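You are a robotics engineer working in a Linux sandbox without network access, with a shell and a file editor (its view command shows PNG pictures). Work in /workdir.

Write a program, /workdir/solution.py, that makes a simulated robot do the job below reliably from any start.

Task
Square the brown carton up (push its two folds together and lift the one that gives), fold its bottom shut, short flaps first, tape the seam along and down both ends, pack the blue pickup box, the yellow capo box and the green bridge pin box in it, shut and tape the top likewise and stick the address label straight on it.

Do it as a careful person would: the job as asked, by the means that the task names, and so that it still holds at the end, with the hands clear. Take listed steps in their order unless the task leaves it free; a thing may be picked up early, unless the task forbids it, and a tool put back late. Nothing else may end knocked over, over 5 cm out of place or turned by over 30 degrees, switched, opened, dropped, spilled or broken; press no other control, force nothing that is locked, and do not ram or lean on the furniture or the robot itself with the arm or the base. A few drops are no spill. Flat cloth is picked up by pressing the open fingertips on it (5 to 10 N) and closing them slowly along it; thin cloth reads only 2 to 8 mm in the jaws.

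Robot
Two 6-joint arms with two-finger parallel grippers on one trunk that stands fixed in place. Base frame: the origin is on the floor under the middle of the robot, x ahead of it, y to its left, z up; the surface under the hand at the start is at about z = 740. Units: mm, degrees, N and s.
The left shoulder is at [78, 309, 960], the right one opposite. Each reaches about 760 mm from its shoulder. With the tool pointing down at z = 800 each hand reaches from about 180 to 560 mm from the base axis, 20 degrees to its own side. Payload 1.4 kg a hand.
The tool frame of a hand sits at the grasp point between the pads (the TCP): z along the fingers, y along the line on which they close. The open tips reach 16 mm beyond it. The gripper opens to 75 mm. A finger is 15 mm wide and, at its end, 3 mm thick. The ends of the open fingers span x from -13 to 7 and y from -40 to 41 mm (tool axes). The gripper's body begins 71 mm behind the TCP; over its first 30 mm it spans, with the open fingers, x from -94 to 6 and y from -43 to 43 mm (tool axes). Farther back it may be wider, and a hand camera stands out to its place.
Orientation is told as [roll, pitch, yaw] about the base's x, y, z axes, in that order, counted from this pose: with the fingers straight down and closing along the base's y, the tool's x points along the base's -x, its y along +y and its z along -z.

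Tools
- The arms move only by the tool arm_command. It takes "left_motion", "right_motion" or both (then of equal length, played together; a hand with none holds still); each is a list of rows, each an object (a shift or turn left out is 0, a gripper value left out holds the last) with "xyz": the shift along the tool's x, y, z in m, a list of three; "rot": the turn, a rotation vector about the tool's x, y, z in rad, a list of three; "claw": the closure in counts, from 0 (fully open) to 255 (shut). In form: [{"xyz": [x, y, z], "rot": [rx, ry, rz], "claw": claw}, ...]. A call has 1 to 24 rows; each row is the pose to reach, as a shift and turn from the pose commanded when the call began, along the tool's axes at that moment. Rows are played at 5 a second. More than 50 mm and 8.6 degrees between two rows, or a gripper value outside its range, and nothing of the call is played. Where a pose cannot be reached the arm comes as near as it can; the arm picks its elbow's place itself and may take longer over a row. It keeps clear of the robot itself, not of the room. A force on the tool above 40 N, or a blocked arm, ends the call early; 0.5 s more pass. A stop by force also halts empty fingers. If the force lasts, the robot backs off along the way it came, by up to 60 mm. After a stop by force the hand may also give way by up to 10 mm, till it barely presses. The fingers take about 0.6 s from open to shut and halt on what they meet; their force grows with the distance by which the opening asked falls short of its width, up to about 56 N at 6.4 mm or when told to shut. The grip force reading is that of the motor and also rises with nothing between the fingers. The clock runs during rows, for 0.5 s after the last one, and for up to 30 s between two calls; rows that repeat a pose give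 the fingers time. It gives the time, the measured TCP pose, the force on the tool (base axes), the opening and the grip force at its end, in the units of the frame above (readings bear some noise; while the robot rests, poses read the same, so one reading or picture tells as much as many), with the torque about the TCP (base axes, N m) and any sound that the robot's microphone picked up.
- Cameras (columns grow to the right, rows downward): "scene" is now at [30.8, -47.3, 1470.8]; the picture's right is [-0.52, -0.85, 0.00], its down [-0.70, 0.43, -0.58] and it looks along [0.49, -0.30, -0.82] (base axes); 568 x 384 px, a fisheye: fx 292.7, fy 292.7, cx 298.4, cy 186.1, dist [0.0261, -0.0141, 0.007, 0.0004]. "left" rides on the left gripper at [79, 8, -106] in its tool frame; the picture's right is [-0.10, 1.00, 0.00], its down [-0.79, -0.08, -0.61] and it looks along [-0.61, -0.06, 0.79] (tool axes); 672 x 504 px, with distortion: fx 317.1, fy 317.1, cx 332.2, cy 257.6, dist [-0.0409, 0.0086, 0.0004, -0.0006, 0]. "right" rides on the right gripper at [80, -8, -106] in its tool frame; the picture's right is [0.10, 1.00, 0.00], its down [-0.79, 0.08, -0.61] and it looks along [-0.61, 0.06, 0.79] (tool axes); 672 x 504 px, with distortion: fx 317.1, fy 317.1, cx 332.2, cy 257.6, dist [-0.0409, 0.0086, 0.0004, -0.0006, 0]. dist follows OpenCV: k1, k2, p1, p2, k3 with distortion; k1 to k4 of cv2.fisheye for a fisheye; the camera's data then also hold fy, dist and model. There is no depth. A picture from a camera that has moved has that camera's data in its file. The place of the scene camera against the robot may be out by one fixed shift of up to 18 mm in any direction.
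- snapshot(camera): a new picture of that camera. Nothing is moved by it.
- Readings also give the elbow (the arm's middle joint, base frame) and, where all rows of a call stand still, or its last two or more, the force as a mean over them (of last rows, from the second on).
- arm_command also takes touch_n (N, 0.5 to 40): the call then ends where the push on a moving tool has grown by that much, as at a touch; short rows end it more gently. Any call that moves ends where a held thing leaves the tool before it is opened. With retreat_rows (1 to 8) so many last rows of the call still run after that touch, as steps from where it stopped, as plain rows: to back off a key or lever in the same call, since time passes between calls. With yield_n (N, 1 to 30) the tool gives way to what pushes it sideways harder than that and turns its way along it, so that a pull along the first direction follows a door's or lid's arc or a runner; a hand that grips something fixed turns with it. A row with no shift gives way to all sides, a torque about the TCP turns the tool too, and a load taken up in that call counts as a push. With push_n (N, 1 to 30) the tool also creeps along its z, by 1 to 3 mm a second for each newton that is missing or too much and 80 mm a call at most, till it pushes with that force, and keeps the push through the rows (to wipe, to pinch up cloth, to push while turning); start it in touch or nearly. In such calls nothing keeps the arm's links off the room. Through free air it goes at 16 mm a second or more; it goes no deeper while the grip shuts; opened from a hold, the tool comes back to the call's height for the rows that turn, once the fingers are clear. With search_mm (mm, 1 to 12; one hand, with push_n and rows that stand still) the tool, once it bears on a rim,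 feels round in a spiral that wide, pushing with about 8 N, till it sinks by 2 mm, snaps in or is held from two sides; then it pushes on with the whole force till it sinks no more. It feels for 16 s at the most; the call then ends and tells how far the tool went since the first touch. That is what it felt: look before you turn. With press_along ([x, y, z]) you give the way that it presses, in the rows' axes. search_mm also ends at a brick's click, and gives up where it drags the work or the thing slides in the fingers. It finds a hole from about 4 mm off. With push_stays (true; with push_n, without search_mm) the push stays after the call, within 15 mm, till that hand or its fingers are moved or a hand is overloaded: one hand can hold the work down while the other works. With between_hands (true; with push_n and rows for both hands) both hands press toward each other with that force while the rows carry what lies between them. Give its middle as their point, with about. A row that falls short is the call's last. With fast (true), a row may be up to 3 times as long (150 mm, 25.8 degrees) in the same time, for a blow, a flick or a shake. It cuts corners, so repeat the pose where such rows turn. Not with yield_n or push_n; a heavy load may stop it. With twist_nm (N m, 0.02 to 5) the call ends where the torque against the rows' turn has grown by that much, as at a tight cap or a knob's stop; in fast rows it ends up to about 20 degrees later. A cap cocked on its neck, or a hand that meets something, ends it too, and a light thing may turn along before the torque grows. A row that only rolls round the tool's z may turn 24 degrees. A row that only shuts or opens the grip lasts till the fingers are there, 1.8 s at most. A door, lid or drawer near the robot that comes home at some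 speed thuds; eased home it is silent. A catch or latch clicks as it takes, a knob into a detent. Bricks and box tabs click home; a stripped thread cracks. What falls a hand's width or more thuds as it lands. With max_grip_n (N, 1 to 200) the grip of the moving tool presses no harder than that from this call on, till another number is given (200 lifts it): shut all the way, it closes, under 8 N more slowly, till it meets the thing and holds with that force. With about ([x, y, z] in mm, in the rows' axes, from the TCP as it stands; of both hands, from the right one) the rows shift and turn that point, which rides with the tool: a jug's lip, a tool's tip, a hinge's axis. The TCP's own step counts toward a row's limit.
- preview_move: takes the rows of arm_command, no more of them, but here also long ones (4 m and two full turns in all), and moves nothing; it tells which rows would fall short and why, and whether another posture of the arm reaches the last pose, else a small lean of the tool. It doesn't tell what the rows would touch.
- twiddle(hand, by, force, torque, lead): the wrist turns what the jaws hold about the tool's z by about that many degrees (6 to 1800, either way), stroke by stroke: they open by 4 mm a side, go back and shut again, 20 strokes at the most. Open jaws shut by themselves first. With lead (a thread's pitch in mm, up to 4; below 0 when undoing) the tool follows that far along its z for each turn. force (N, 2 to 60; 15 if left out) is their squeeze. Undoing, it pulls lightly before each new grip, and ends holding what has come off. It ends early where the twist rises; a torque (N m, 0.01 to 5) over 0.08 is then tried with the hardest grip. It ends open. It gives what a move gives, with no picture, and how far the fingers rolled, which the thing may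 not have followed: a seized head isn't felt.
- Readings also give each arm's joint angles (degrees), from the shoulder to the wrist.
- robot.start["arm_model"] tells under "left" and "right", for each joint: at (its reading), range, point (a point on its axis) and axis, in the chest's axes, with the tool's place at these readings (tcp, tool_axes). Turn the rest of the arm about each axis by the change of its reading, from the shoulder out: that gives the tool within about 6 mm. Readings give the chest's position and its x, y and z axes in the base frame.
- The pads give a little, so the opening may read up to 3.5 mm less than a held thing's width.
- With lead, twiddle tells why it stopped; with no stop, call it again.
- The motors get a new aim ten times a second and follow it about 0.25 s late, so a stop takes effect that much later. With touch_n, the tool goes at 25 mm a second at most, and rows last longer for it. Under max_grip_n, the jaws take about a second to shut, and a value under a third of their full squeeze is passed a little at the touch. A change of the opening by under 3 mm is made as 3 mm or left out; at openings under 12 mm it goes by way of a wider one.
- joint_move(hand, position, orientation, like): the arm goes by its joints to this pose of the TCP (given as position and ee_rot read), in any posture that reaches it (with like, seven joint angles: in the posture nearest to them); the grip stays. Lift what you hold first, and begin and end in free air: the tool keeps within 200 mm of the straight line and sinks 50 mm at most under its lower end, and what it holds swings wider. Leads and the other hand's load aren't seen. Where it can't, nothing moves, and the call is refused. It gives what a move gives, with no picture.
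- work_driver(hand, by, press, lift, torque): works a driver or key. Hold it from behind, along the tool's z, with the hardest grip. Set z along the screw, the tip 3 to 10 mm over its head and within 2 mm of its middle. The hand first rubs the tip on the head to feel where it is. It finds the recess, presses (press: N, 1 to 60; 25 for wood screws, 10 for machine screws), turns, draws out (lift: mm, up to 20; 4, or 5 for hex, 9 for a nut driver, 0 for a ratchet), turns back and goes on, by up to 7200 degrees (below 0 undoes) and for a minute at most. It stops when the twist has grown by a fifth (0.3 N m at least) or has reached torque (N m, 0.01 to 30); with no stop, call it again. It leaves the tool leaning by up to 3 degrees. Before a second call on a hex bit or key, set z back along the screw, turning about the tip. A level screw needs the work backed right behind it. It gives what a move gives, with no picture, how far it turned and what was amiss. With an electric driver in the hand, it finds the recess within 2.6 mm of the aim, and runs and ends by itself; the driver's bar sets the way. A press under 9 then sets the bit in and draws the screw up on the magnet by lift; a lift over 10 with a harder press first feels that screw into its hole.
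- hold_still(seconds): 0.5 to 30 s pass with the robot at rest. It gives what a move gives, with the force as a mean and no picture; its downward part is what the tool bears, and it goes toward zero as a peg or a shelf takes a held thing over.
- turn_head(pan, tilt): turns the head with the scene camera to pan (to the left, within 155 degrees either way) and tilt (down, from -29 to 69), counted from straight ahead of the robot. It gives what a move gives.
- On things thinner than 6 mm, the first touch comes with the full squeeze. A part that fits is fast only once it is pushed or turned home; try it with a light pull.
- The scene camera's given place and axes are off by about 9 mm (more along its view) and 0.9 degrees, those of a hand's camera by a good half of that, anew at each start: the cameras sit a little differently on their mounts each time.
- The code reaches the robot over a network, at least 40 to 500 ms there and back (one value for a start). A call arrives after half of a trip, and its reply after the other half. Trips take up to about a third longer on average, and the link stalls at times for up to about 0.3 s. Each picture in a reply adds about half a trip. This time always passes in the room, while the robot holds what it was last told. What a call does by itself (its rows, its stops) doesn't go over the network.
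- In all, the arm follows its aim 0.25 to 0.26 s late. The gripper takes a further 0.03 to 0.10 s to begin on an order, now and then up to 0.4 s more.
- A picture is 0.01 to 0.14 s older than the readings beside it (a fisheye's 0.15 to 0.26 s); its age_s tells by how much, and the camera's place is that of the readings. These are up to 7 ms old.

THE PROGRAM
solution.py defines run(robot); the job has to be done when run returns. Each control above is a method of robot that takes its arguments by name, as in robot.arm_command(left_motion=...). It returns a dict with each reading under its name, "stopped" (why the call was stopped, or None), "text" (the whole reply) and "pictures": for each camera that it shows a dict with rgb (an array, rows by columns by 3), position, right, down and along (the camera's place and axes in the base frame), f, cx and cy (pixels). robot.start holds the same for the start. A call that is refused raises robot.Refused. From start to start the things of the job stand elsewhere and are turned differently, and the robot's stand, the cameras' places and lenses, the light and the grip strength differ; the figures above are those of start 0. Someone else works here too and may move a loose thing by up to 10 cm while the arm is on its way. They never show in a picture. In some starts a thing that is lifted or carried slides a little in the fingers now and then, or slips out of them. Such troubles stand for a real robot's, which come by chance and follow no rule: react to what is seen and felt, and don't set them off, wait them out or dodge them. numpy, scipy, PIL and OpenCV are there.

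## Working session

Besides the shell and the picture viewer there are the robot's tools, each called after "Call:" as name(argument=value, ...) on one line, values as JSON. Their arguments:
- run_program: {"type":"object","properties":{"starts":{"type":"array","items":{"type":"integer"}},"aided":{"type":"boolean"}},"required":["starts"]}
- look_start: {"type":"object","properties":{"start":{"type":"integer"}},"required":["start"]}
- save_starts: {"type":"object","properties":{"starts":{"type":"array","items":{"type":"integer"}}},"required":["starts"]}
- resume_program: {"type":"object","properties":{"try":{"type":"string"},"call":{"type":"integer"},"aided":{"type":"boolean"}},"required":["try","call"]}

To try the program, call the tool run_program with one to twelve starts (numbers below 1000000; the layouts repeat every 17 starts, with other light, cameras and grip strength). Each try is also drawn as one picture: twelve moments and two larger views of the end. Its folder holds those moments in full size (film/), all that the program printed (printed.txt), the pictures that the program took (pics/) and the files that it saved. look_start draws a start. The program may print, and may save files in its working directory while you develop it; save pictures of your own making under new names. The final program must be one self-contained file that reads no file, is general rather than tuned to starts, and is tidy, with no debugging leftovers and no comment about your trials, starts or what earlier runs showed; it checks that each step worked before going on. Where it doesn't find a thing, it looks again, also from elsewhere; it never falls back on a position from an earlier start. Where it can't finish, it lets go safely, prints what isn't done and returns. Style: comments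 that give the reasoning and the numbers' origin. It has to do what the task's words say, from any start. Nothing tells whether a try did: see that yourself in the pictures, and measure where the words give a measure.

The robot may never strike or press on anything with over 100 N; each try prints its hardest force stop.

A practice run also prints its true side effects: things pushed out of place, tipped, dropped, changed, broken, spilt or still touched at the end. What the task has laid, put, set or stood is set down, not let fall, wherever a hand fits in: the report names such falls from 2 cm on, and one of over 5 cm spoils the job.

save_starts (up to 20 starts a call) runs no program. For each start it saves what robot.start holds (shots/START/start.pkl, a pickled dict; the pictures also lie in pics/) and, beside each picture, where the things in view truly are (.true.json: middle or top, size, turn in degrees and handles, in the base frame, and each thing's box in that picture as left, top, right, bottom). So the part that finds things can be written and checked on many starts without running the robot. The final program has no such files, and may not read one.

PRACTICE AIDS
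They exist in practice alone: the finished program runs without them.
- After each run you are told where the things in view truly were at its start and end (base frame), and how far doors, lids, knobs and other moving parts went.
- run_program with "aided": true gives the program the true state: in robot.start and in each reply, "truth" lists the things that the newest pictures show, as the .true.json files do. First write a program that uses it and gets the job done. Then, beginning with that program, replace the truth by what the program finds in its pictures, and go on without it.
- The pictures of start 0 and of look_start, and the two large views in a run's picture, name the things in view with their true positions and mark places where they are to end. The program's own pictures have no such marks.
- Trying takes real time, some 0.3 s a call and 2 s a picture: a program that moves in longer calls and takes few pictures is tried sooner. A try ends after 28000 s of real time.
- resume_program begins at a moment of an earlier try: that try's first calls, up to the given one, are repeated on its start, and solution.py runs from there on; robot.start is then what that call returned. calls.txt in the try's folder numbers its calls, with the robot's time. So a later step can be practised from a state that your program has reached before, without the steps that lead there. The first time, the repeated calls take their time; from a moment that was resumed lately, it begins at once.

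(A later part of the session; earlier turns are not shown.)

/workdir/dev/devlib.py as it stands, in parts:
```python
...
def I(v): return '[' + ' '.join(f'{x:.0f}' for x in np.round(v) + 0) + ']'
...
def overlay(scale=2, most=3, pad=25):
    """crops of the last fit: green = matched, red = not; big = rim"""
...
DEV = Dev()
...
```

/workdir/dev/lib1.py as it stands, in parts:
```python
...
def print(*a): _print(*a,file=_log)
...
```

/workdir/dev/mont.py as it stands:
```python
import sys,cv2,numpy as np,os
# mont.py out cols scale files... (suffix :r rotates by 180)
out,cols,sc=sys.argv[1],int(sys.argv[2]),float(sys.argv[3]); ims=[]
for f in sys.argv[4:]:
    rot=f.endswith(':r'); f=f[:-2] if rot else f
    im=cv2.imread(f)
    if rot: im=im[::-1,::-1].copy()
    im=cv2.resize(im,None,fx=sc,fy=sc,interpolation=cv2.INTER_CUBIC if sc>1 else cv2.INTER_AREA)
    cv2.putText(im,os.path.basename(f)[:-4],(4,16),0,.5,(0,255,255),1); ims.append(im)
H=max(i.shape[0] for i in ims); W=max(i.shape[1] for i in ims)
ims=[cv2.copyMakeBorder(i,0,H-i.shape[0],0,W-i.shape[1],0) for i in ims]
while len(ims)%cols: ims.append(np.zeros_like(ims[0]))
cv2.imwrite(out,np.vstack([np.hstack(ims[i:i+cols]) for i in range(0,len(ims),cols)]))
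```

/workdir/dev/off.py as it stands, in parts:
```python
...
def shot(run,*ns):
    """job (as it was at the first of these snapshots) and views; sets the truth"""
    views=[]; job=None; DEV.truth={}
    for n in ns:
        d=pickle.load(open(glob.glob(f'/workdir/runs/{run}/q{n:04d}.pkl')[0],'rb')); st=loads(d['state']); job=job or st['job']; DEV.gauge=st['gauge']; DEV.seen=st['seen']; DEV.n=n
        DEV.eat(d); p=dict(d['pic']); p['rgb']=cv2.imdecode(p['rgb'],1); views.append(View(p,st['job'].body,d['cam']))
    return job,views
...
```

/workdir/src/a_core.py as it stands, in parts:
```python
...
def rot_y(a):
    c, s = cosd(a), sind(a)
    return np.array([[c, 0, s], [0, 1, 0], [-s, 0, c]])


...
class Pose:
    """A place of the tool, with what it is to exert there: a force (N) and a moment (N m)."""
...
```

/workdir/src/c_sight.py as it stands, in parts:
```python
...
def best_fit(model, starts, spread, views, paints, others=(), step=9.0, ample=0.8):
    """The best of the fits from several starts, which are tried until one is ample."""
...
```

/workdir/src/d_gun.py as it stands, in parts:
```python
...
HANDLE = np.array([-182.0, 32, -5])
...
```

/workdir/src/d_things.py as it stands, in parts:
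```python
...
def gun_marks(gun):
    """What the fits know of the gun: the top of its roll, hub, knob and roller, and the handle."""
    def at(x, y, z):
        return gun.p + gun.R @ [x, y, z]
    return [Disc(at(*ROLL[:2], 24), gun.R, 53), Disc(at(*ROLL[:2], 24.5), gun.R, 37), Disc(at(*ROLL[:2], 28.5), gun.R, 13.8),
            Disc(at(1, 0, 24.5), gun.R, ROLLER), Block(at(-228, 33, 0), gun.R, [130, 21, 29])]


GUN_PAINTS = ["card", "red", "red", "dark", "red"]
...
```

Call:
run_program(starts=[7,10], aided=true)

```text
start 7: the program ran to its end; ended at 199 s after 100 calls; force stops 0; side effects: none; picture: runs/098_start7/film.png
truly, at the start (base frame, mm): brown carton middle [533.0, -175.0, 742.0], turned -90.0 degrees; blue pickup box middle [392.0, 131.0, 758.0], turned -91.0 degrees; brown carton inside top [488.0, -175.0, 818.0], turned -90.0 degrees; yellow capo box middle [533.0, 129.0, 754.0], turned 176.0 degrees; green bridge pin box middle [631.0, 43.0, 753.0], turned 80.0 degrees; address label middle [728.0, 50.0, 815.0], turned -90.0 degrees; brown carton left bottom flap middle [448.0, -140.0, 748.0], turned to 0.0 degrees (shut 90.0, open 0.0); brown carton front bottom flap middle [444.0, -175.0, 742.0], turned to 0.0 degrees (shut 90.0, open 0.0); knurled brass nut middle [406.0, 250.0, 756.0], turned -90.0 degrees; chrome dome knob middle [460.0, 240.0, 749.0], turned -90.0 degrees; knurled brass nut middle [406.0, 300.0, 756.0], turned -90.0 degrees; brown carton back bottom flap middle [444.0, -325.0, 751.0], turned to 0.0 degrees (shut 90.0, open 0.0); nut rail middle [406.0, 300.0, 747.0], turned -90.0 degrees; brown carton left wall middle [533.0, -140.0, 748.0], turned to 2.0 degrees (shut 90.0, open 0.0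); new potentiometer middle [513.0, 231.0, 758.0], turned -90.0 degrees; chrome dome knob middle [460.0, 300.0, 749.0], turned -90.0 degrees
truly, at the end (base frame, mm): brown carton middle [533.0, -175.0, 742.0], turned -90.0 degrees; blue pickup box middle [392.0, 131.0, 758.0], turned -91.0 degrees; brown carton inside top [488.0, -175.0, 818.0], turned -90.0 degrees; yellow capo box middle [474.0, 29.0, 754.0], turned 120.0 degrees; green bridge pin box middle [414.0, -8.0, 753.0], turned 95.0 degrees; address label middle [728.0, 50.0, 815.0], turned -90.0 degrees; brown carton back bottom flap middle [444.0, -325.0, 751.0], turned to 0.0 degrees (shut 90.0, open 0.0); knurled brass nut middle [406.0, 250.0, 756.0], turned -90.0 degrees; knurled brass nut middle [406.0, 300.0, 756.0], turned -90.0 degrees; chrome dome knob middle [460.0, 240.0, 749.0], turned -90.0 degrees; brown carton back wall middle [533.0, -325.0, 751.0], turned to 178.0 degrees (shut 90.0, open 0.0); brown carton front bottom flap middle [444.0, -175.0, 742.0], turned to 0.0 degrees (shut 90.0, open 0.0); nut rail middle [406.0, 300.0, 747.0], turned -90.0 degrees; brown carton left bottom flap middle [448.0, -140.0, 748.0], turned to 0.0 degrees (shut 90.0, open 0.0); knurled brass nut middle [406.0, 350.0, 756.0], turned -90.0 degrees; chrome dome knob middle [460.0, 300.0, 749.0], turned -90.0 degrees
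truly, parts that move: brown carton left bottom flap turns from 90 (shut) to 0 (open) degrees: 0 at the start, 0 to 0 on the way, 0 at the end; brown carton front bottom flap turns from 90 (shut) to 0 (open) degrees: 0 at the start, 0 to 0 on the way, 0 at the end; brown carton back bottom flap turns from 90 (shut) to 0 (open) degrees: 0 at the start, 0 to 0 on the way, 0 at the end; brown carton left wall turns from 90 (shut) to 0 (open) degrees: 2 at the start, 2 to 2 on the way, 2 at the end; brown carton left top flap turns from 90 (shut) to 0 (open) degrees: 0 at the start, 0 to 0 on the way, 0 at the end; brown carton right bottom flap turns from 90 (shut) to 0 (open) degrees: -0 at the start, -0 to -0 on the way, -0 at the end; brown carton front top flap turns from 90 (shut) to 0 (open) degrees: 0 at the start, 0 to 0 on the way, 0 at the end; brown carton back wall turns from 90 (shut) to 0 (open) degrees: 178 at the start, 178 to 178 on the way, 178 at the end

start 10: the program ran to its end; ended at 188 s after 81 calls; force stops 0; side effects: none; picture: runs/098_start10/film.png
truly, at the start (base frame, mm): brown carton middle [533.0, -158.0, 742.0], turned -113.0 degrees; blue pickup box middle [406.0, 75.0, 758.0], turned -62.0 degrees; brown carton inside top [492.0, -140.0, 818.0], turned -113.0 degrees; yellow capo box middle [536.0, 53.0, 754.0], turned 124.0 degrees; green bridge pin box middle [639.0, 43.0, 753.0], turned 71.0 degrees; address label middle [728.0, 29.0, 815.0], turned -95.0 degrees; brown carton back bottom flap middle [393.0, -261.0, 751.0], turned to 0.0 degrees (shut 90.0, open 0.0); knurled brass nut middle [406.0, 300.0, 756.0], turned -90.0 degrees; brown carton back wall middle [475.0, -296.0, 751.0],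 turned to 178.0 degrees (shut 90.0, open 0.0); brown carton front bottom flap middle [451.0, -123.0, 742.0], turned to 0.0 degrees (shut 90.0, open 0.0); chrome dome knob middle [460.0, 310.0, 749.0], turned -90.0 degrees; knurled brass nut middle [406.0, 250.0, 756.0], turned -90.0 degrees; brown carton left bottom flap middle [469.0, -92.0, 748.0], turned to 0.0 degrees (shut 90.0, open 0.0); nut rail middle [406.0, 250.0, 747.0], turned -90.0 degrees; new potentiometer middle [513.0, 317.0, 758.0], turned -90.0 degrees; chrome dome knob middle [460.0, 250.0, 749.0], turned -90.0 degrees
truly, at the end (base frame, mm): brown carton middle [533.0, -158.0, 742.0], turned -113.0 degrees; blue pickup box middle [406.0, 75.0, 758.0], turned -62.0 degrees; brown carton inside top [492.0, -140.0, 818.0], turned -113.0 degrees; yellow capo box middle [515.0, 36.0, 754.0], turned -180.0 degrees; green bridge pin box middle [639.0, 43.0, 753.0], turned 71.0 degrees; address label middle [728.0, 29.0, 815.0], turned -95.0 degrees; brown carton right bottom flap middle [383.0, -295.0, 744.0], turned to -0.0 degrees (shut 90.0, open 0.0); brown carton back bottom flap middle [393.0, -261.0, 751.0], turned to 0.0 degrees (shut 90.0, open 0.0); knurled brass nut middle [406.0, 200.0, 756.0], turned -90.0 degrees; brown carton back wall middle [475.0, -296.0, 751.0], turned to 178.0 degrees (shut 90.0, open 0.0); knurled brass nut middle [406.0, 250.0, 756.0], turned -90.0 degrees; nut rail middle [406.0, 250.0, 747.0], turned -90.0 degrees; chrome dome knob middle [460.0, 190.0, 749.0], turned -90.0 degrees; knurled brass nut middle [406.0, 300.0, 756.0], turned -90.0 degrees; chrome dome knob middle [460.0, 250.0, 749.0], turned -90.0 degrees; brown carton back top flap middle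 [557.0, -330.0, 751.0], turned to 0.0 degrees (shut 90.0, open 0.0)
truly, parts that move: brown carton back bottom flap turns from 90 (shut) to 0 (open) degrees: 0 at the start, 0 to 0 on the way, 0 at the end; brown carton back wall turns from 90 (shut) to 0 (open) degrees: 178 at the start, 178 to 178 on the way, 178 at the end; brown carton front bottom flap turns from 90 (shut) to 0 (open) degrees: 0 at the start, 0 to 0 on the way, 0 at the end; brown carton left bottom flap turns from 90 (shut) to 0 (open) degrees: 0 at the start, 0 to 0 on the way, 0 at the end; brown carton left wall turns from 90 (shut) to 0 (open) degrees: 2 at the start, 2 to 2 on the way, 2 at the end; brown carton right bottom flap turns from 90 (shut) to 0 (open) degrees: -0 at the start, -0 to -0 on the way, -0 at the end; brown carton back top flap turns from 90 (shut) to 0 (open) degrees: 0 at the start, 0 to 0 on the way, 0 at the end; brown carton right wall turns from 90 (shut) to 0 (open) degrees: 2 at the start, 2 to 2 on the way, 2 at the end
```

```bash
cd /workdir; for n in 7 10; do sed -n '/^== /,$p' runs/098_start$n/log.txt | grep -v '^route [a-z]* 0.0\|^box\|^gun\|^label\|^carton\|^pinned\|watch' | cut -c1-200; done
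```

```text
== 48 relay green bridge pin box #0 (105 s)
choose move the green bridge pin box 1.0 [] 
dry right (-40, -16, 0) [413.  -20.3 765.6]
   51 green bridge pin box  err [1 4 0]
seize green bridge pin box 44.0 29.5
above [-0.2  0.5  3.8]
down [3.6 2.2 6.5]
put at [413 -10 753] 100
seen [412 -9 755] 94 [35. 21. 13.] label [725 48 813]
== 71 relay yellow capo box #0 (133 s)
choose move the yellow capo box 1.0 [] 
dry left (-10, 0, 0) [471.6  32.4 770.9]
   74 yellow capo box  err [4 -2 1]
seize yellow capo box 46.8 29.8
above [1.6 0.7 3.9]
down [0.5 0.5 0.7]
put at [473 30 754] -60
seen [474 28 755] -60 [47.5 24.  14. ] label [725 48 813]
== 48 relay green bridge pin box #0 (109 s)
choose move the green bridge pin box NONE
TROUBLE no way to move the green bridge pin box
seen [639 37 753] 70 [35. 21. 13.] label [728 22 816]
== 55 relay yellow capo box #0 (117 s)
choose move the yellow capo box 1.0 [] 
dry left (-20, 0, 180) [512.5  30.  770.3]
   58 yellow capo box  err [1 -4 0]
seize yellow capo box 46.7 30.9
above [ 1.2 -3.7  6.7]
down [0.2 1.3 4.3]
put at [518 30 754] 180
seen [516 31 754] 180 [47.5 24.  14. ] label [728 23 815]
```

```bash
cd /workdir; grep -l "not where it was" runs/09*/log.txt; grep -h "in hand" runs/09[15]*/log.txt | grep -v label | cut -c1-90 | awk '{print $4,$6,$7,$8,$10,$11,$12,$14,$15}' | sort | uniq | awk 'NR%3==0' | paste - - - ; python3 dev/mont.py tmp/m.png 3 0.8 runs/095_start0/v0{297r,302r,301s}.jpg
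```

```text
runs/095_start3/log.txt
runs/095_start8/log.txt
back [-1 1 -7] [-1 3 -6] 1 0	back [1 1 -5] [1 2 -5] 1 0	back [1 3 -6] [1 4 -5] 0 0
back [3 -1 -5] [4 0 -6] 1 0	back [3 1 -5] [3 2 -5] 1 0	back [4 1 -5] [5 2 -5] 0 0
back [7 2 -8] [7 3 5] 8 0	taken [1 0 -5] [1 1 -6] 0 0	taken [2 0 -5] [2 1 -4] 0 0
taken [2 1 -7] [2 2 -6] 0 0	taken [3 1 -5] [3 2 -4] 0 0	taken [4 0 -3] [4 2 -4] 0 0
taken [4 2 -3] [4 2 -3] 0 0	taken [5 2 -4] [5 2 -5] 0 0	upright [10 -1 3] [10 1 3] 89 90
upright [11 0 1] [12 2 10] 95 90	upright [2 -4 0] [2 -2 1] 91 90	upright [3 -2 0] [3 0 1] 91 90
upright [3 -4 1] [3 -2 2] 91 90	upright [4 -3 0] [4 -2 1] 91 90	upright [5 -2 0] [5 0 3] 91 90
upright [5 -4 4] [5 -3 7] 92 90		
```

View /workdir/tmp/m.png

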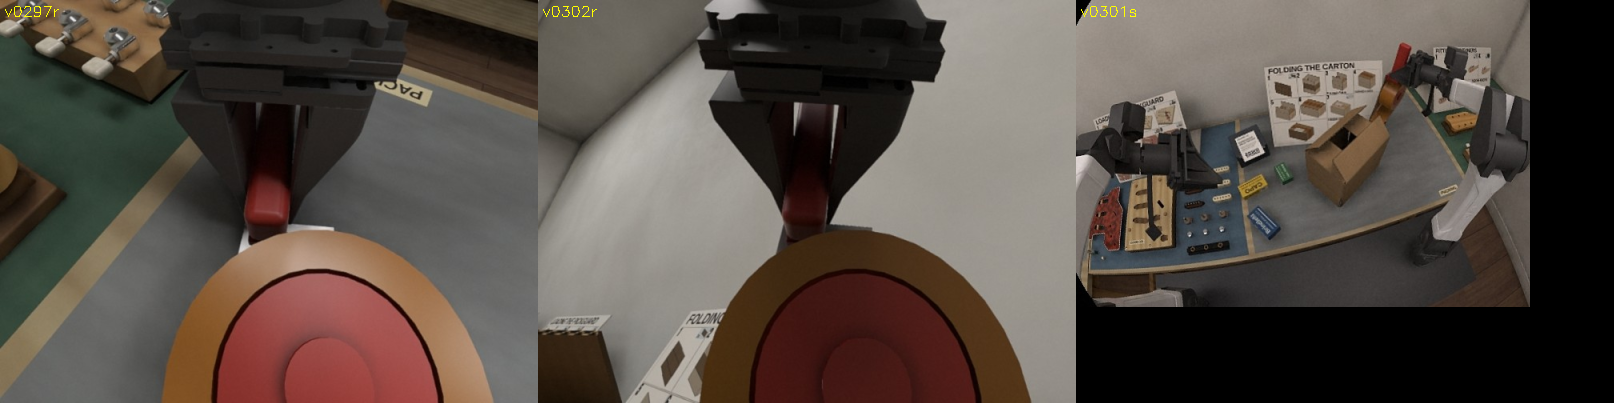

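```bash
cd /workdir; grep -n "in hand.*tilt \(8\|95\)" runs/09*/log.txt | grep -v "tilt 8[89]" | cut -c1-120; cat > tmp/ih.py <<'EOF'
from off import *
import re
DEV.note=lambda *a:None
def gun_in_hand(view, hand, held):
    def slipped(x):
        R = held.R @ rot_y(x[2])
        return Pose(held.p + held.R @ (HANDLE + [x[0], x[3], x[1]]) - R @ HANDLE, R)
    def marks(x):
        gun = slipped(x)
        return gun_marks(Pose(hand.p + hand.R @ gun.p, hand.R @ gun.R))
    x, share = best_fit(marks, [[0, 0, 0, 0]], [6, 4, 5, 1], [view], GUN_PAINTS, (), 4)
    return x, share, slipped(x)
k=0
for run in sys.argv[1:]:
    for l in open(f'/workdir/runs/{run}/log.txt'):
        m=re.match(r'\s+(\d+) in hand (taken|upright|back)',l)
        if not m: continue
        job,views=shot(run,int(m[1])); x,sh,h=gun_in_hand(views[0],job.right.pose,job.held)
        R=job.right.pose; G=Pose(R.p+R.R@h.p,R.R@h.R); t=DEV.truth.get('red tape gun')
        e=(I((DEV.at(t['centre'])-G.p)@G.R-[-141.5,50.3,1]),I((DEV.at(t['handles'][0])-G.p)@G.R-[-235,32,1])) if t else ''
        print(run,m[1],m[2],x,round(sh,2),DEV.fitted[3],*e,'|',l.split('centre')[-1].strip()[:45],flush=True)
        if k==0: cv2.imwrite('/workdir/tmp/ov.png',overlay(most=1)); k=1
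EOF
export OMP_NUM_THREADS=1 OPENBLAS_NUM_THREADS=1; dev/py tmp/ih.py 095_start{0,3,8,9,12} | cut -c1-170
```

```text
runs/095_start10/log.txt:349:   457 in hand upright centre [11 0 1] handle [12 2 10] tilt 95 90 w 21.9
runs/095_start3/log.txt:813:   1033 in hand back centre [7 2 -8] handle [7 3 5] tilt 8 0 w 21.9
095_start0 297 taken [-0.9 -0.   1.3 -1.4] 0.87 [0.7 0.6 0.4 0.5] [3 3 -6] [3 4 -7] | [2 1 -7] handle [2 2 -6] tilt 0 0 w 22.0
095_start0 302 upright [-0.9 -0.3  1.2 -1.5] 0.87 [0.7 0.6 0.4 0.5] [4 0 0] [4 1 1] | [3 -1 -1] handle [3 -1 1] tilt 91 90 w 22.0
095_start0 362 back [-0.8  0.6  1.4 -2.1] 0.88 [0.7 0.7 0.5 0.5] [2 1 -6] [2 4 -8] | [1 -1 -7] handle [1 1 -6] tilt 0 0 w 21.8
095_start0 755 taken [ 0.2  1.3  1.5 -2. ] 0.81 [0.7 0.6 0.4 0.5] [3 3 -5] [3 4 -7] | [3 1 -5] handle [3 2 -4] tilt 0 0 w 21.8
095_start0 760 upright [ 0.4  0.7  1.1 -2. ] 0.85 [0.7 0.7 0.5 0.5] [5 0 0] [4 2 1] | [5 -2 0] handle [5 0 3] tilt 91 90 w 21.8
095_start0 801 back [ 0.1  1.4  1.6 -1.7] 0.85 [0.7 0.6 0.4 0.5] [3 3 -6] [3 3 -7] | [3 1 -5] handle [3 2 -5] tilt 1 0 w 21.8
095_start0 832 taken [ 2.   1.9  0.9 -1.6] 0.8 [0.7 0.6 0.5 0.5] [2 2 -5] [2 3 -7] | [4 0 -3] handle [4 2 -4] tilt 0 0 w 22.0
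095_start0 837 upright [ 2.   1.6  0.8 -1.6] 0.86 [0.7 0.6 0.4 0.5] [4 0 0] [5 1 0] | [6 -2 1] handle [7 0 2] tilt 90 89 w 21.8
095_start0 899 back [ 2.3  1.9  1.  -1.9] 0.85 [0.7 0.7 0.5 0.5] [2 3 -6] [2 4 -8] | [4 1 -5] handle [5 2 -5] tilt 0 0 w 21.8
095_start3 283 taken [ 0.8 -0.2  0.9 -2.4] 0.67 [0.7 0.7 0.5 0.5] [4 4 -2] [5 5 -3] | [5 1 -3] handle [6 3 -2] tilt 0 0 w 21.9
095_start3 288 upright [ 0.9 -0.5  0.9 -2.7] 0.8 [0.7 0.7 0.5 0.5] [2 -1 0] [2 0 1] | [3 -4 -1] handle [3 -3 2] tilt 92 90 w 21.9
095_start3 320 back [ 0.8 -0.1  1.2 -2.5] 0.64 [0.7 0.7 0.5 0.5] [2 4 -3] [2 5 -4] | [3 1 -4] handle [3 2 -3] tilt 1 0 w 21.9
095_start3 354 taken [ 0.4 -0.4  0.6 -1.9] 0.65 [0.7 0.6 0.5 0.5] [5 4 -2] [5 4 -3] | [6 2 -2] handle [6 2 -3] tilt 0 0 w 21.9
095_start3 359 upright [ 0.5 -0.4  0.7 -2.1] 0.82 [0.7 0.6 0.5 0.5] [2 -2 1] [2 0 1] | [2 -4 0] handle [2 -2 1] tilt 91 90 w 21.9
095_start3 418 back [ 0.5  0.3  0.7 -2.4] 0.64 [0.7 0.7 0.5 0.5] [4 4 -3] [4 6 -5] | [4 2 -3] handle [4 4 -4] tilt 0 0 w 21.9
095_start3 856 taken [ 0.4 -0.2  0.9 -2.6] 0.65 [0.7 0.7 0.5 0.5] [4 3 -2] [3 5 -3] | [4 1 -3] handle [3 3 -2] tilt 0 0 w 21.9
095_start3 861 upright [ 0.2  0.2  1.3 -2.4] 0.79 [0.7 0.7 0.5 0.5] [2 -2 -1] [2 -1 0] | [2 -5 -2] handle [2 -3 1] tilt 92 90 w 21.9
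095_start3 883 back [ 0.4 -0.2  0.9 -2.6] 0.65 [0.7 0.7 0.5 0.5] [3 4 -3] [2 5 -3] | [3 1 -4] handle [2 3 -3] tilt 1 0 w 21.9
095_start3 912 taken [ 0.3 -0.8  0.9 -2.5] 0.64 [0.7 0.7 0.5 0.5] [4 3 -1] [4 5 -2] | [4 1 -3] handle [5 3 -2] tilt 0 0 w 21.9
095_start3 917 upright [ 0.3 -0.9  0.9 -2.3] 0.84 [0.7 0.7 0.6 0.5] [1 -2 0] [2 -1 1] | [2 -4 -2] handle [2 -3 1] tilt 92 90 w 21.9
095_start3 954 back [ 0.2 -0.5  1.1 -2.5] 0.64 [0.7 0.7 0.5 0.5] [3 4 -3] [3 6 -4] | [3 2 -5] handle [4 3 -3] tilt 1 0 w 21.9
095_start3 981 taken [ 1.   1.5  0.5 -2.1] 0.65 [0.7 0.6 0.5 0.5] [5 4 -2] [5 4 -3] | [6 2 0] handle [6 2 -1] tilt 0 0 w 21.9
095_start3 986 upright [ 0.9  1.6  0.8 -2.2] 0.83 [0.7 0.6 0.5 0.5] [2 -2 0] [2 0 -1] | [3 -4 1] handle [3 -2 2] tilt 91 90 w 21.9
095_start3 1033 back [ 2.5  0.4  8.5 -2.2] 0.69 [0.6 0.7 0.5 0.5] [4 4 -2] [4 5 -3] | [7 2 -8] handle [7 3 5] tilt 8 0 w 21.9
095_start8 294 taken [ 1.2  2.6  1.3 -1.1] 0.74 [0.6 0.6 0.5 0.5] [2 0 -6] [2 0 -8] | [3 -1 -4] handle [3 -1 -4] tilt 0 0 w 21.8
095_start8 299 upright [ 1.7  1.7  0.5 -1.1] 0.85 [0.6 0.6 0.5 0.5] [3 -1 2] [2 0 4] | [4 -3 3] handle [4 -1 6] tilt 92 90 w 21.8
095_start8 353 back [ 1.5  2.5  0.5 -1.5] 0.71 [0.6 0.6 0.5 0.5] [2 1 -7] [2 1 -9] | [3 -1 -5] handle [4 0 -6] tilt 1 0 w 21.8
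095_start8 722 taken [ 2.   2.1  0.9 -0.9] 0.72 [0.6 0.6 0.5 0.5] [2 0 -5] [1 0 -7] | [4 -1 -4] handle [3 -1 -4] tilt 0 0 w 21.8
095_start8 727 upright [ 2.3  1.6  0.6 -1.1] 0.82 [0.6 0.6 0.5 0.5] [2 0 1] [3 0 3] | [4 -1 2] handle [5 -1 5] tilt 92 90 w 21.8
095_start8 778 back [ 2.5  1.8  0.7 -1.4] 0.69 [0.6 0.6 0.5 0.5] [1 0 -8] [1 2 -9] | [4 -2 -6] handle [3 0 -6] tilt 0 0 w 21.8
095_start9 308 taken [ 0.5  0.5  1.2 -1.8] 0.56 [0.6 0.6 0.5 0.5] [0 2 -5] [0 3 -7] | [1 0 -5] handle [1 1 -6] tilt 0 0 w 21.8
095_start9 313 upright [ 1.5 -1.3 -0.4 -1.8] 0.7 [0.6 0.6 0.5 0.5] [3 -1 1] [2 1 2] | [4 -3 -1] handle [4 -1 0] tilt 91 90 w 21.8
095_start12 278 taken [-0.2 -0.   0.7 -1.9] 0.7 [0.7 0.7 0.5 0.5] [1 1 -5] [1 3 -5] | [1 -1 -5] handle [1 1 -4] tilt 0 0 w 22.0
095_start12 283 upright [-0.2 -0.   0.8 -1.5] 0.73 [0.6 0.6 0.5 0.5] [3 -1 1] [4 0 2] | [3 -2 0] handle [4 -1 2] tilt 91 90 w 22.0
095_start12 338 back [-0.2  0.4  1.2 -1.7] 0.69 [0.6 0.7 0.5 0.5] [2 2 -6] [1 5 -7] | [2 1 -6] handle [1 3 -5] tilt 1 0 w 22.0
095_start12 740 taken [-0.4  0.1  0.5 -1.5] 0.73 [0.6 0.7 0.5 0.5] [2 2 -4] [2 3 -5] | [2 0 -5] handle [2 1 -4] tilt 0 0 w 22.0
095_start12 745 upright [-0.6  0.3  1.  -1.3] 0.71 [0.6 0.7 0.5 0.5] [3 -1 1] [4 1 0] | [3 -2 0] handle [3 0 1] tilt 91 90 w 22.0
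095_start12 801 back [-0.7  1.   1.4 -1.8] 0.76 [0.6 0.7 0.5 0.5] [0 1 -6] [0 4 -7] | [-1 0 -6] handle [-1 2 -5] tilt 1 0 w 21.7
```

```bash
cd /workdir; for r in runs/095_start{0,3,12,8}; do grep "in hand label\|^label \[.*yaw\|^END" $r/log.txt | cut -c1-330; done; ls runs/095_start12/ | grep '^v' | tail -14 | paste -s
```

```text
   938 in hand label {'name': 'address label', 'centre': [418.0, -208.0, 935.0], 'size': [76.0, 114.0, 0.0], 'yaw': -150.0, 'tilt': 26, 'foot_top_z': [913.0, 957.0], 'n': 938}
END None 989 1399 clock 1636.5
label [2 52 -1] yaw -90.20144463954202 0 [76.0, 114.0, 0.0]
   1082 in hand label {'name': 'address label', 'centre': [412.0, -223.0, 929.0], 'size': [76.0, 114.0, 0.0], 'yaw': -150.0, 'tilt': 33, 'foot_top_z': [901.0, 958.0], 'n': 1082}
END None 1159 1423 clock 1961.3
label [-5 53 1] yaw 269.1970763105376 0 [76.0, 114.0, 0.0]
   847 in hand label {'name': 'address label', 'centre': [417.0, -220.0, 928.0], 'size': [76.0, 114.0, 0.0], 'yaw': -149.0, 'tilt': 33, 'foot_top_z': [899.0, 956.0], 'n': 847}
END None 901 1188 clock 1528.0
label [1 52 7] yaw -91.20161196977742 0 [76.0, 114.0, 0.0]
END stick the label on 890 1251 clock 1834.7
label [-320 -37 -173] yaw 96.6612888688674 6 [76.0, 114.0, 0.0]
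v0827l.jpg	v0840s.jpg	v0841l.jpg	v0845s.jpg	v0846l.jpg	v0847r.jpg	v0879s.jpg	v0880l.jpg	v0881r.jpg	v0883s.jpg	v0884r.jpg	v0899s.jpg	v0900l.jpg	v0901r.jpg
```

```bash
cd /workdir; python3 dev/mont.py tmp/m.png 3 0.8 runs/095_start12/v0{845s,846l,847r,879s,880l,881r}.jpg
```

```text
(no output)
```

View /workdir/tmp/m.png

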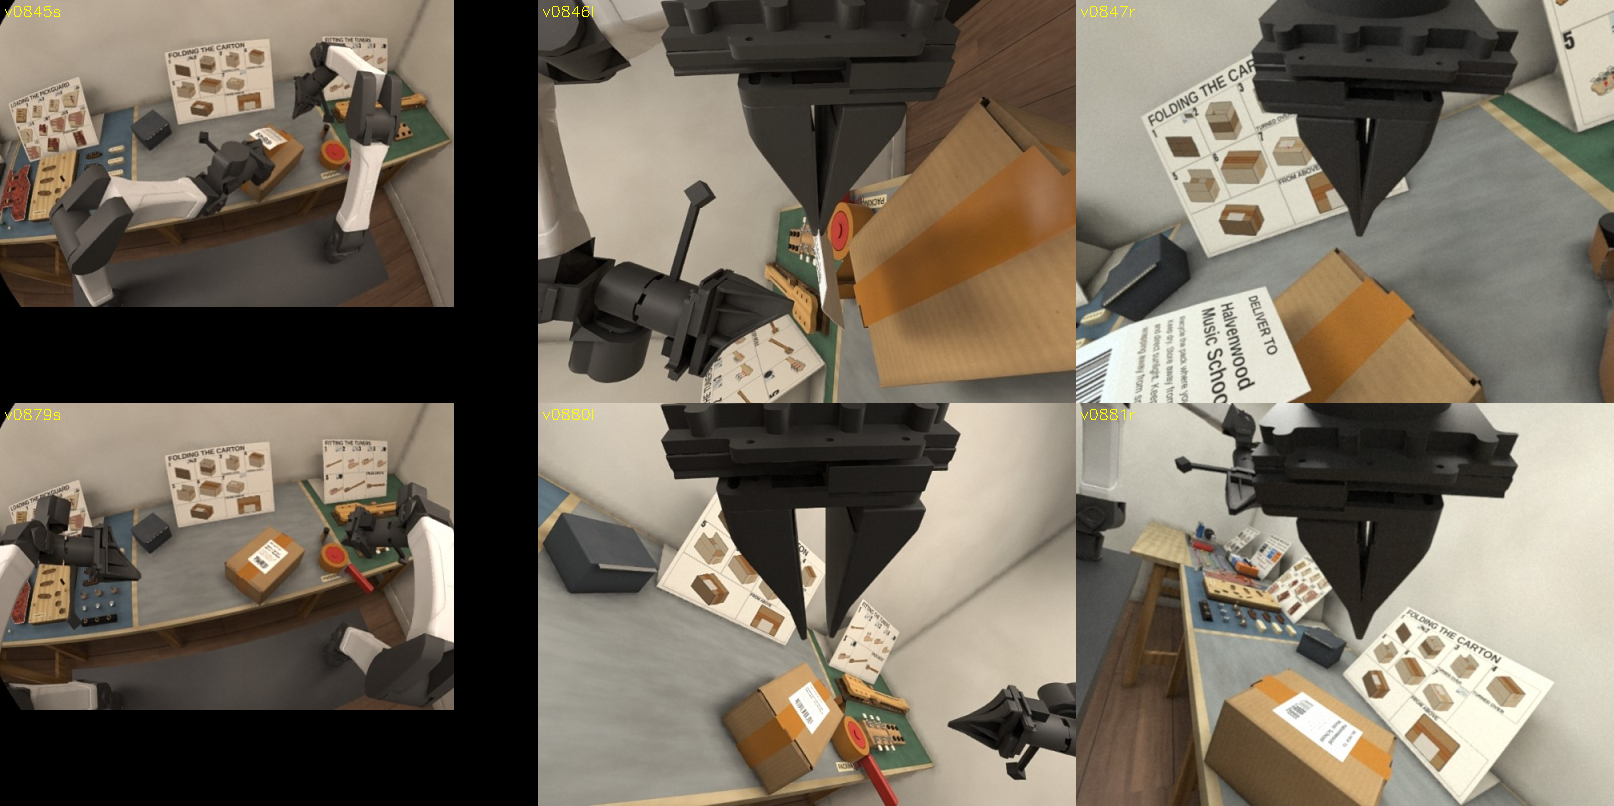

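```bash
cd /workdir; ls runs/059*/film; tail -4 runs/059*/calls.txt | cut -c1-200; python3 dev/mont.py tmp/m.png 4 0.5 $(ls runs/059*/film/* | tail -8)
```

```text
00_210s.png
01_210s.png
02_222s.png
03_222s.png
04_232s.png
05_232s.png
06_245s.png
07_245s.png
08_259s.png
09_259s.png
10_259s.png
11_259s.png
161 249.1 s arm_command
162 250.6 s arm_command
163 253.2 s arm_command
164 258.8 s arm_command
```

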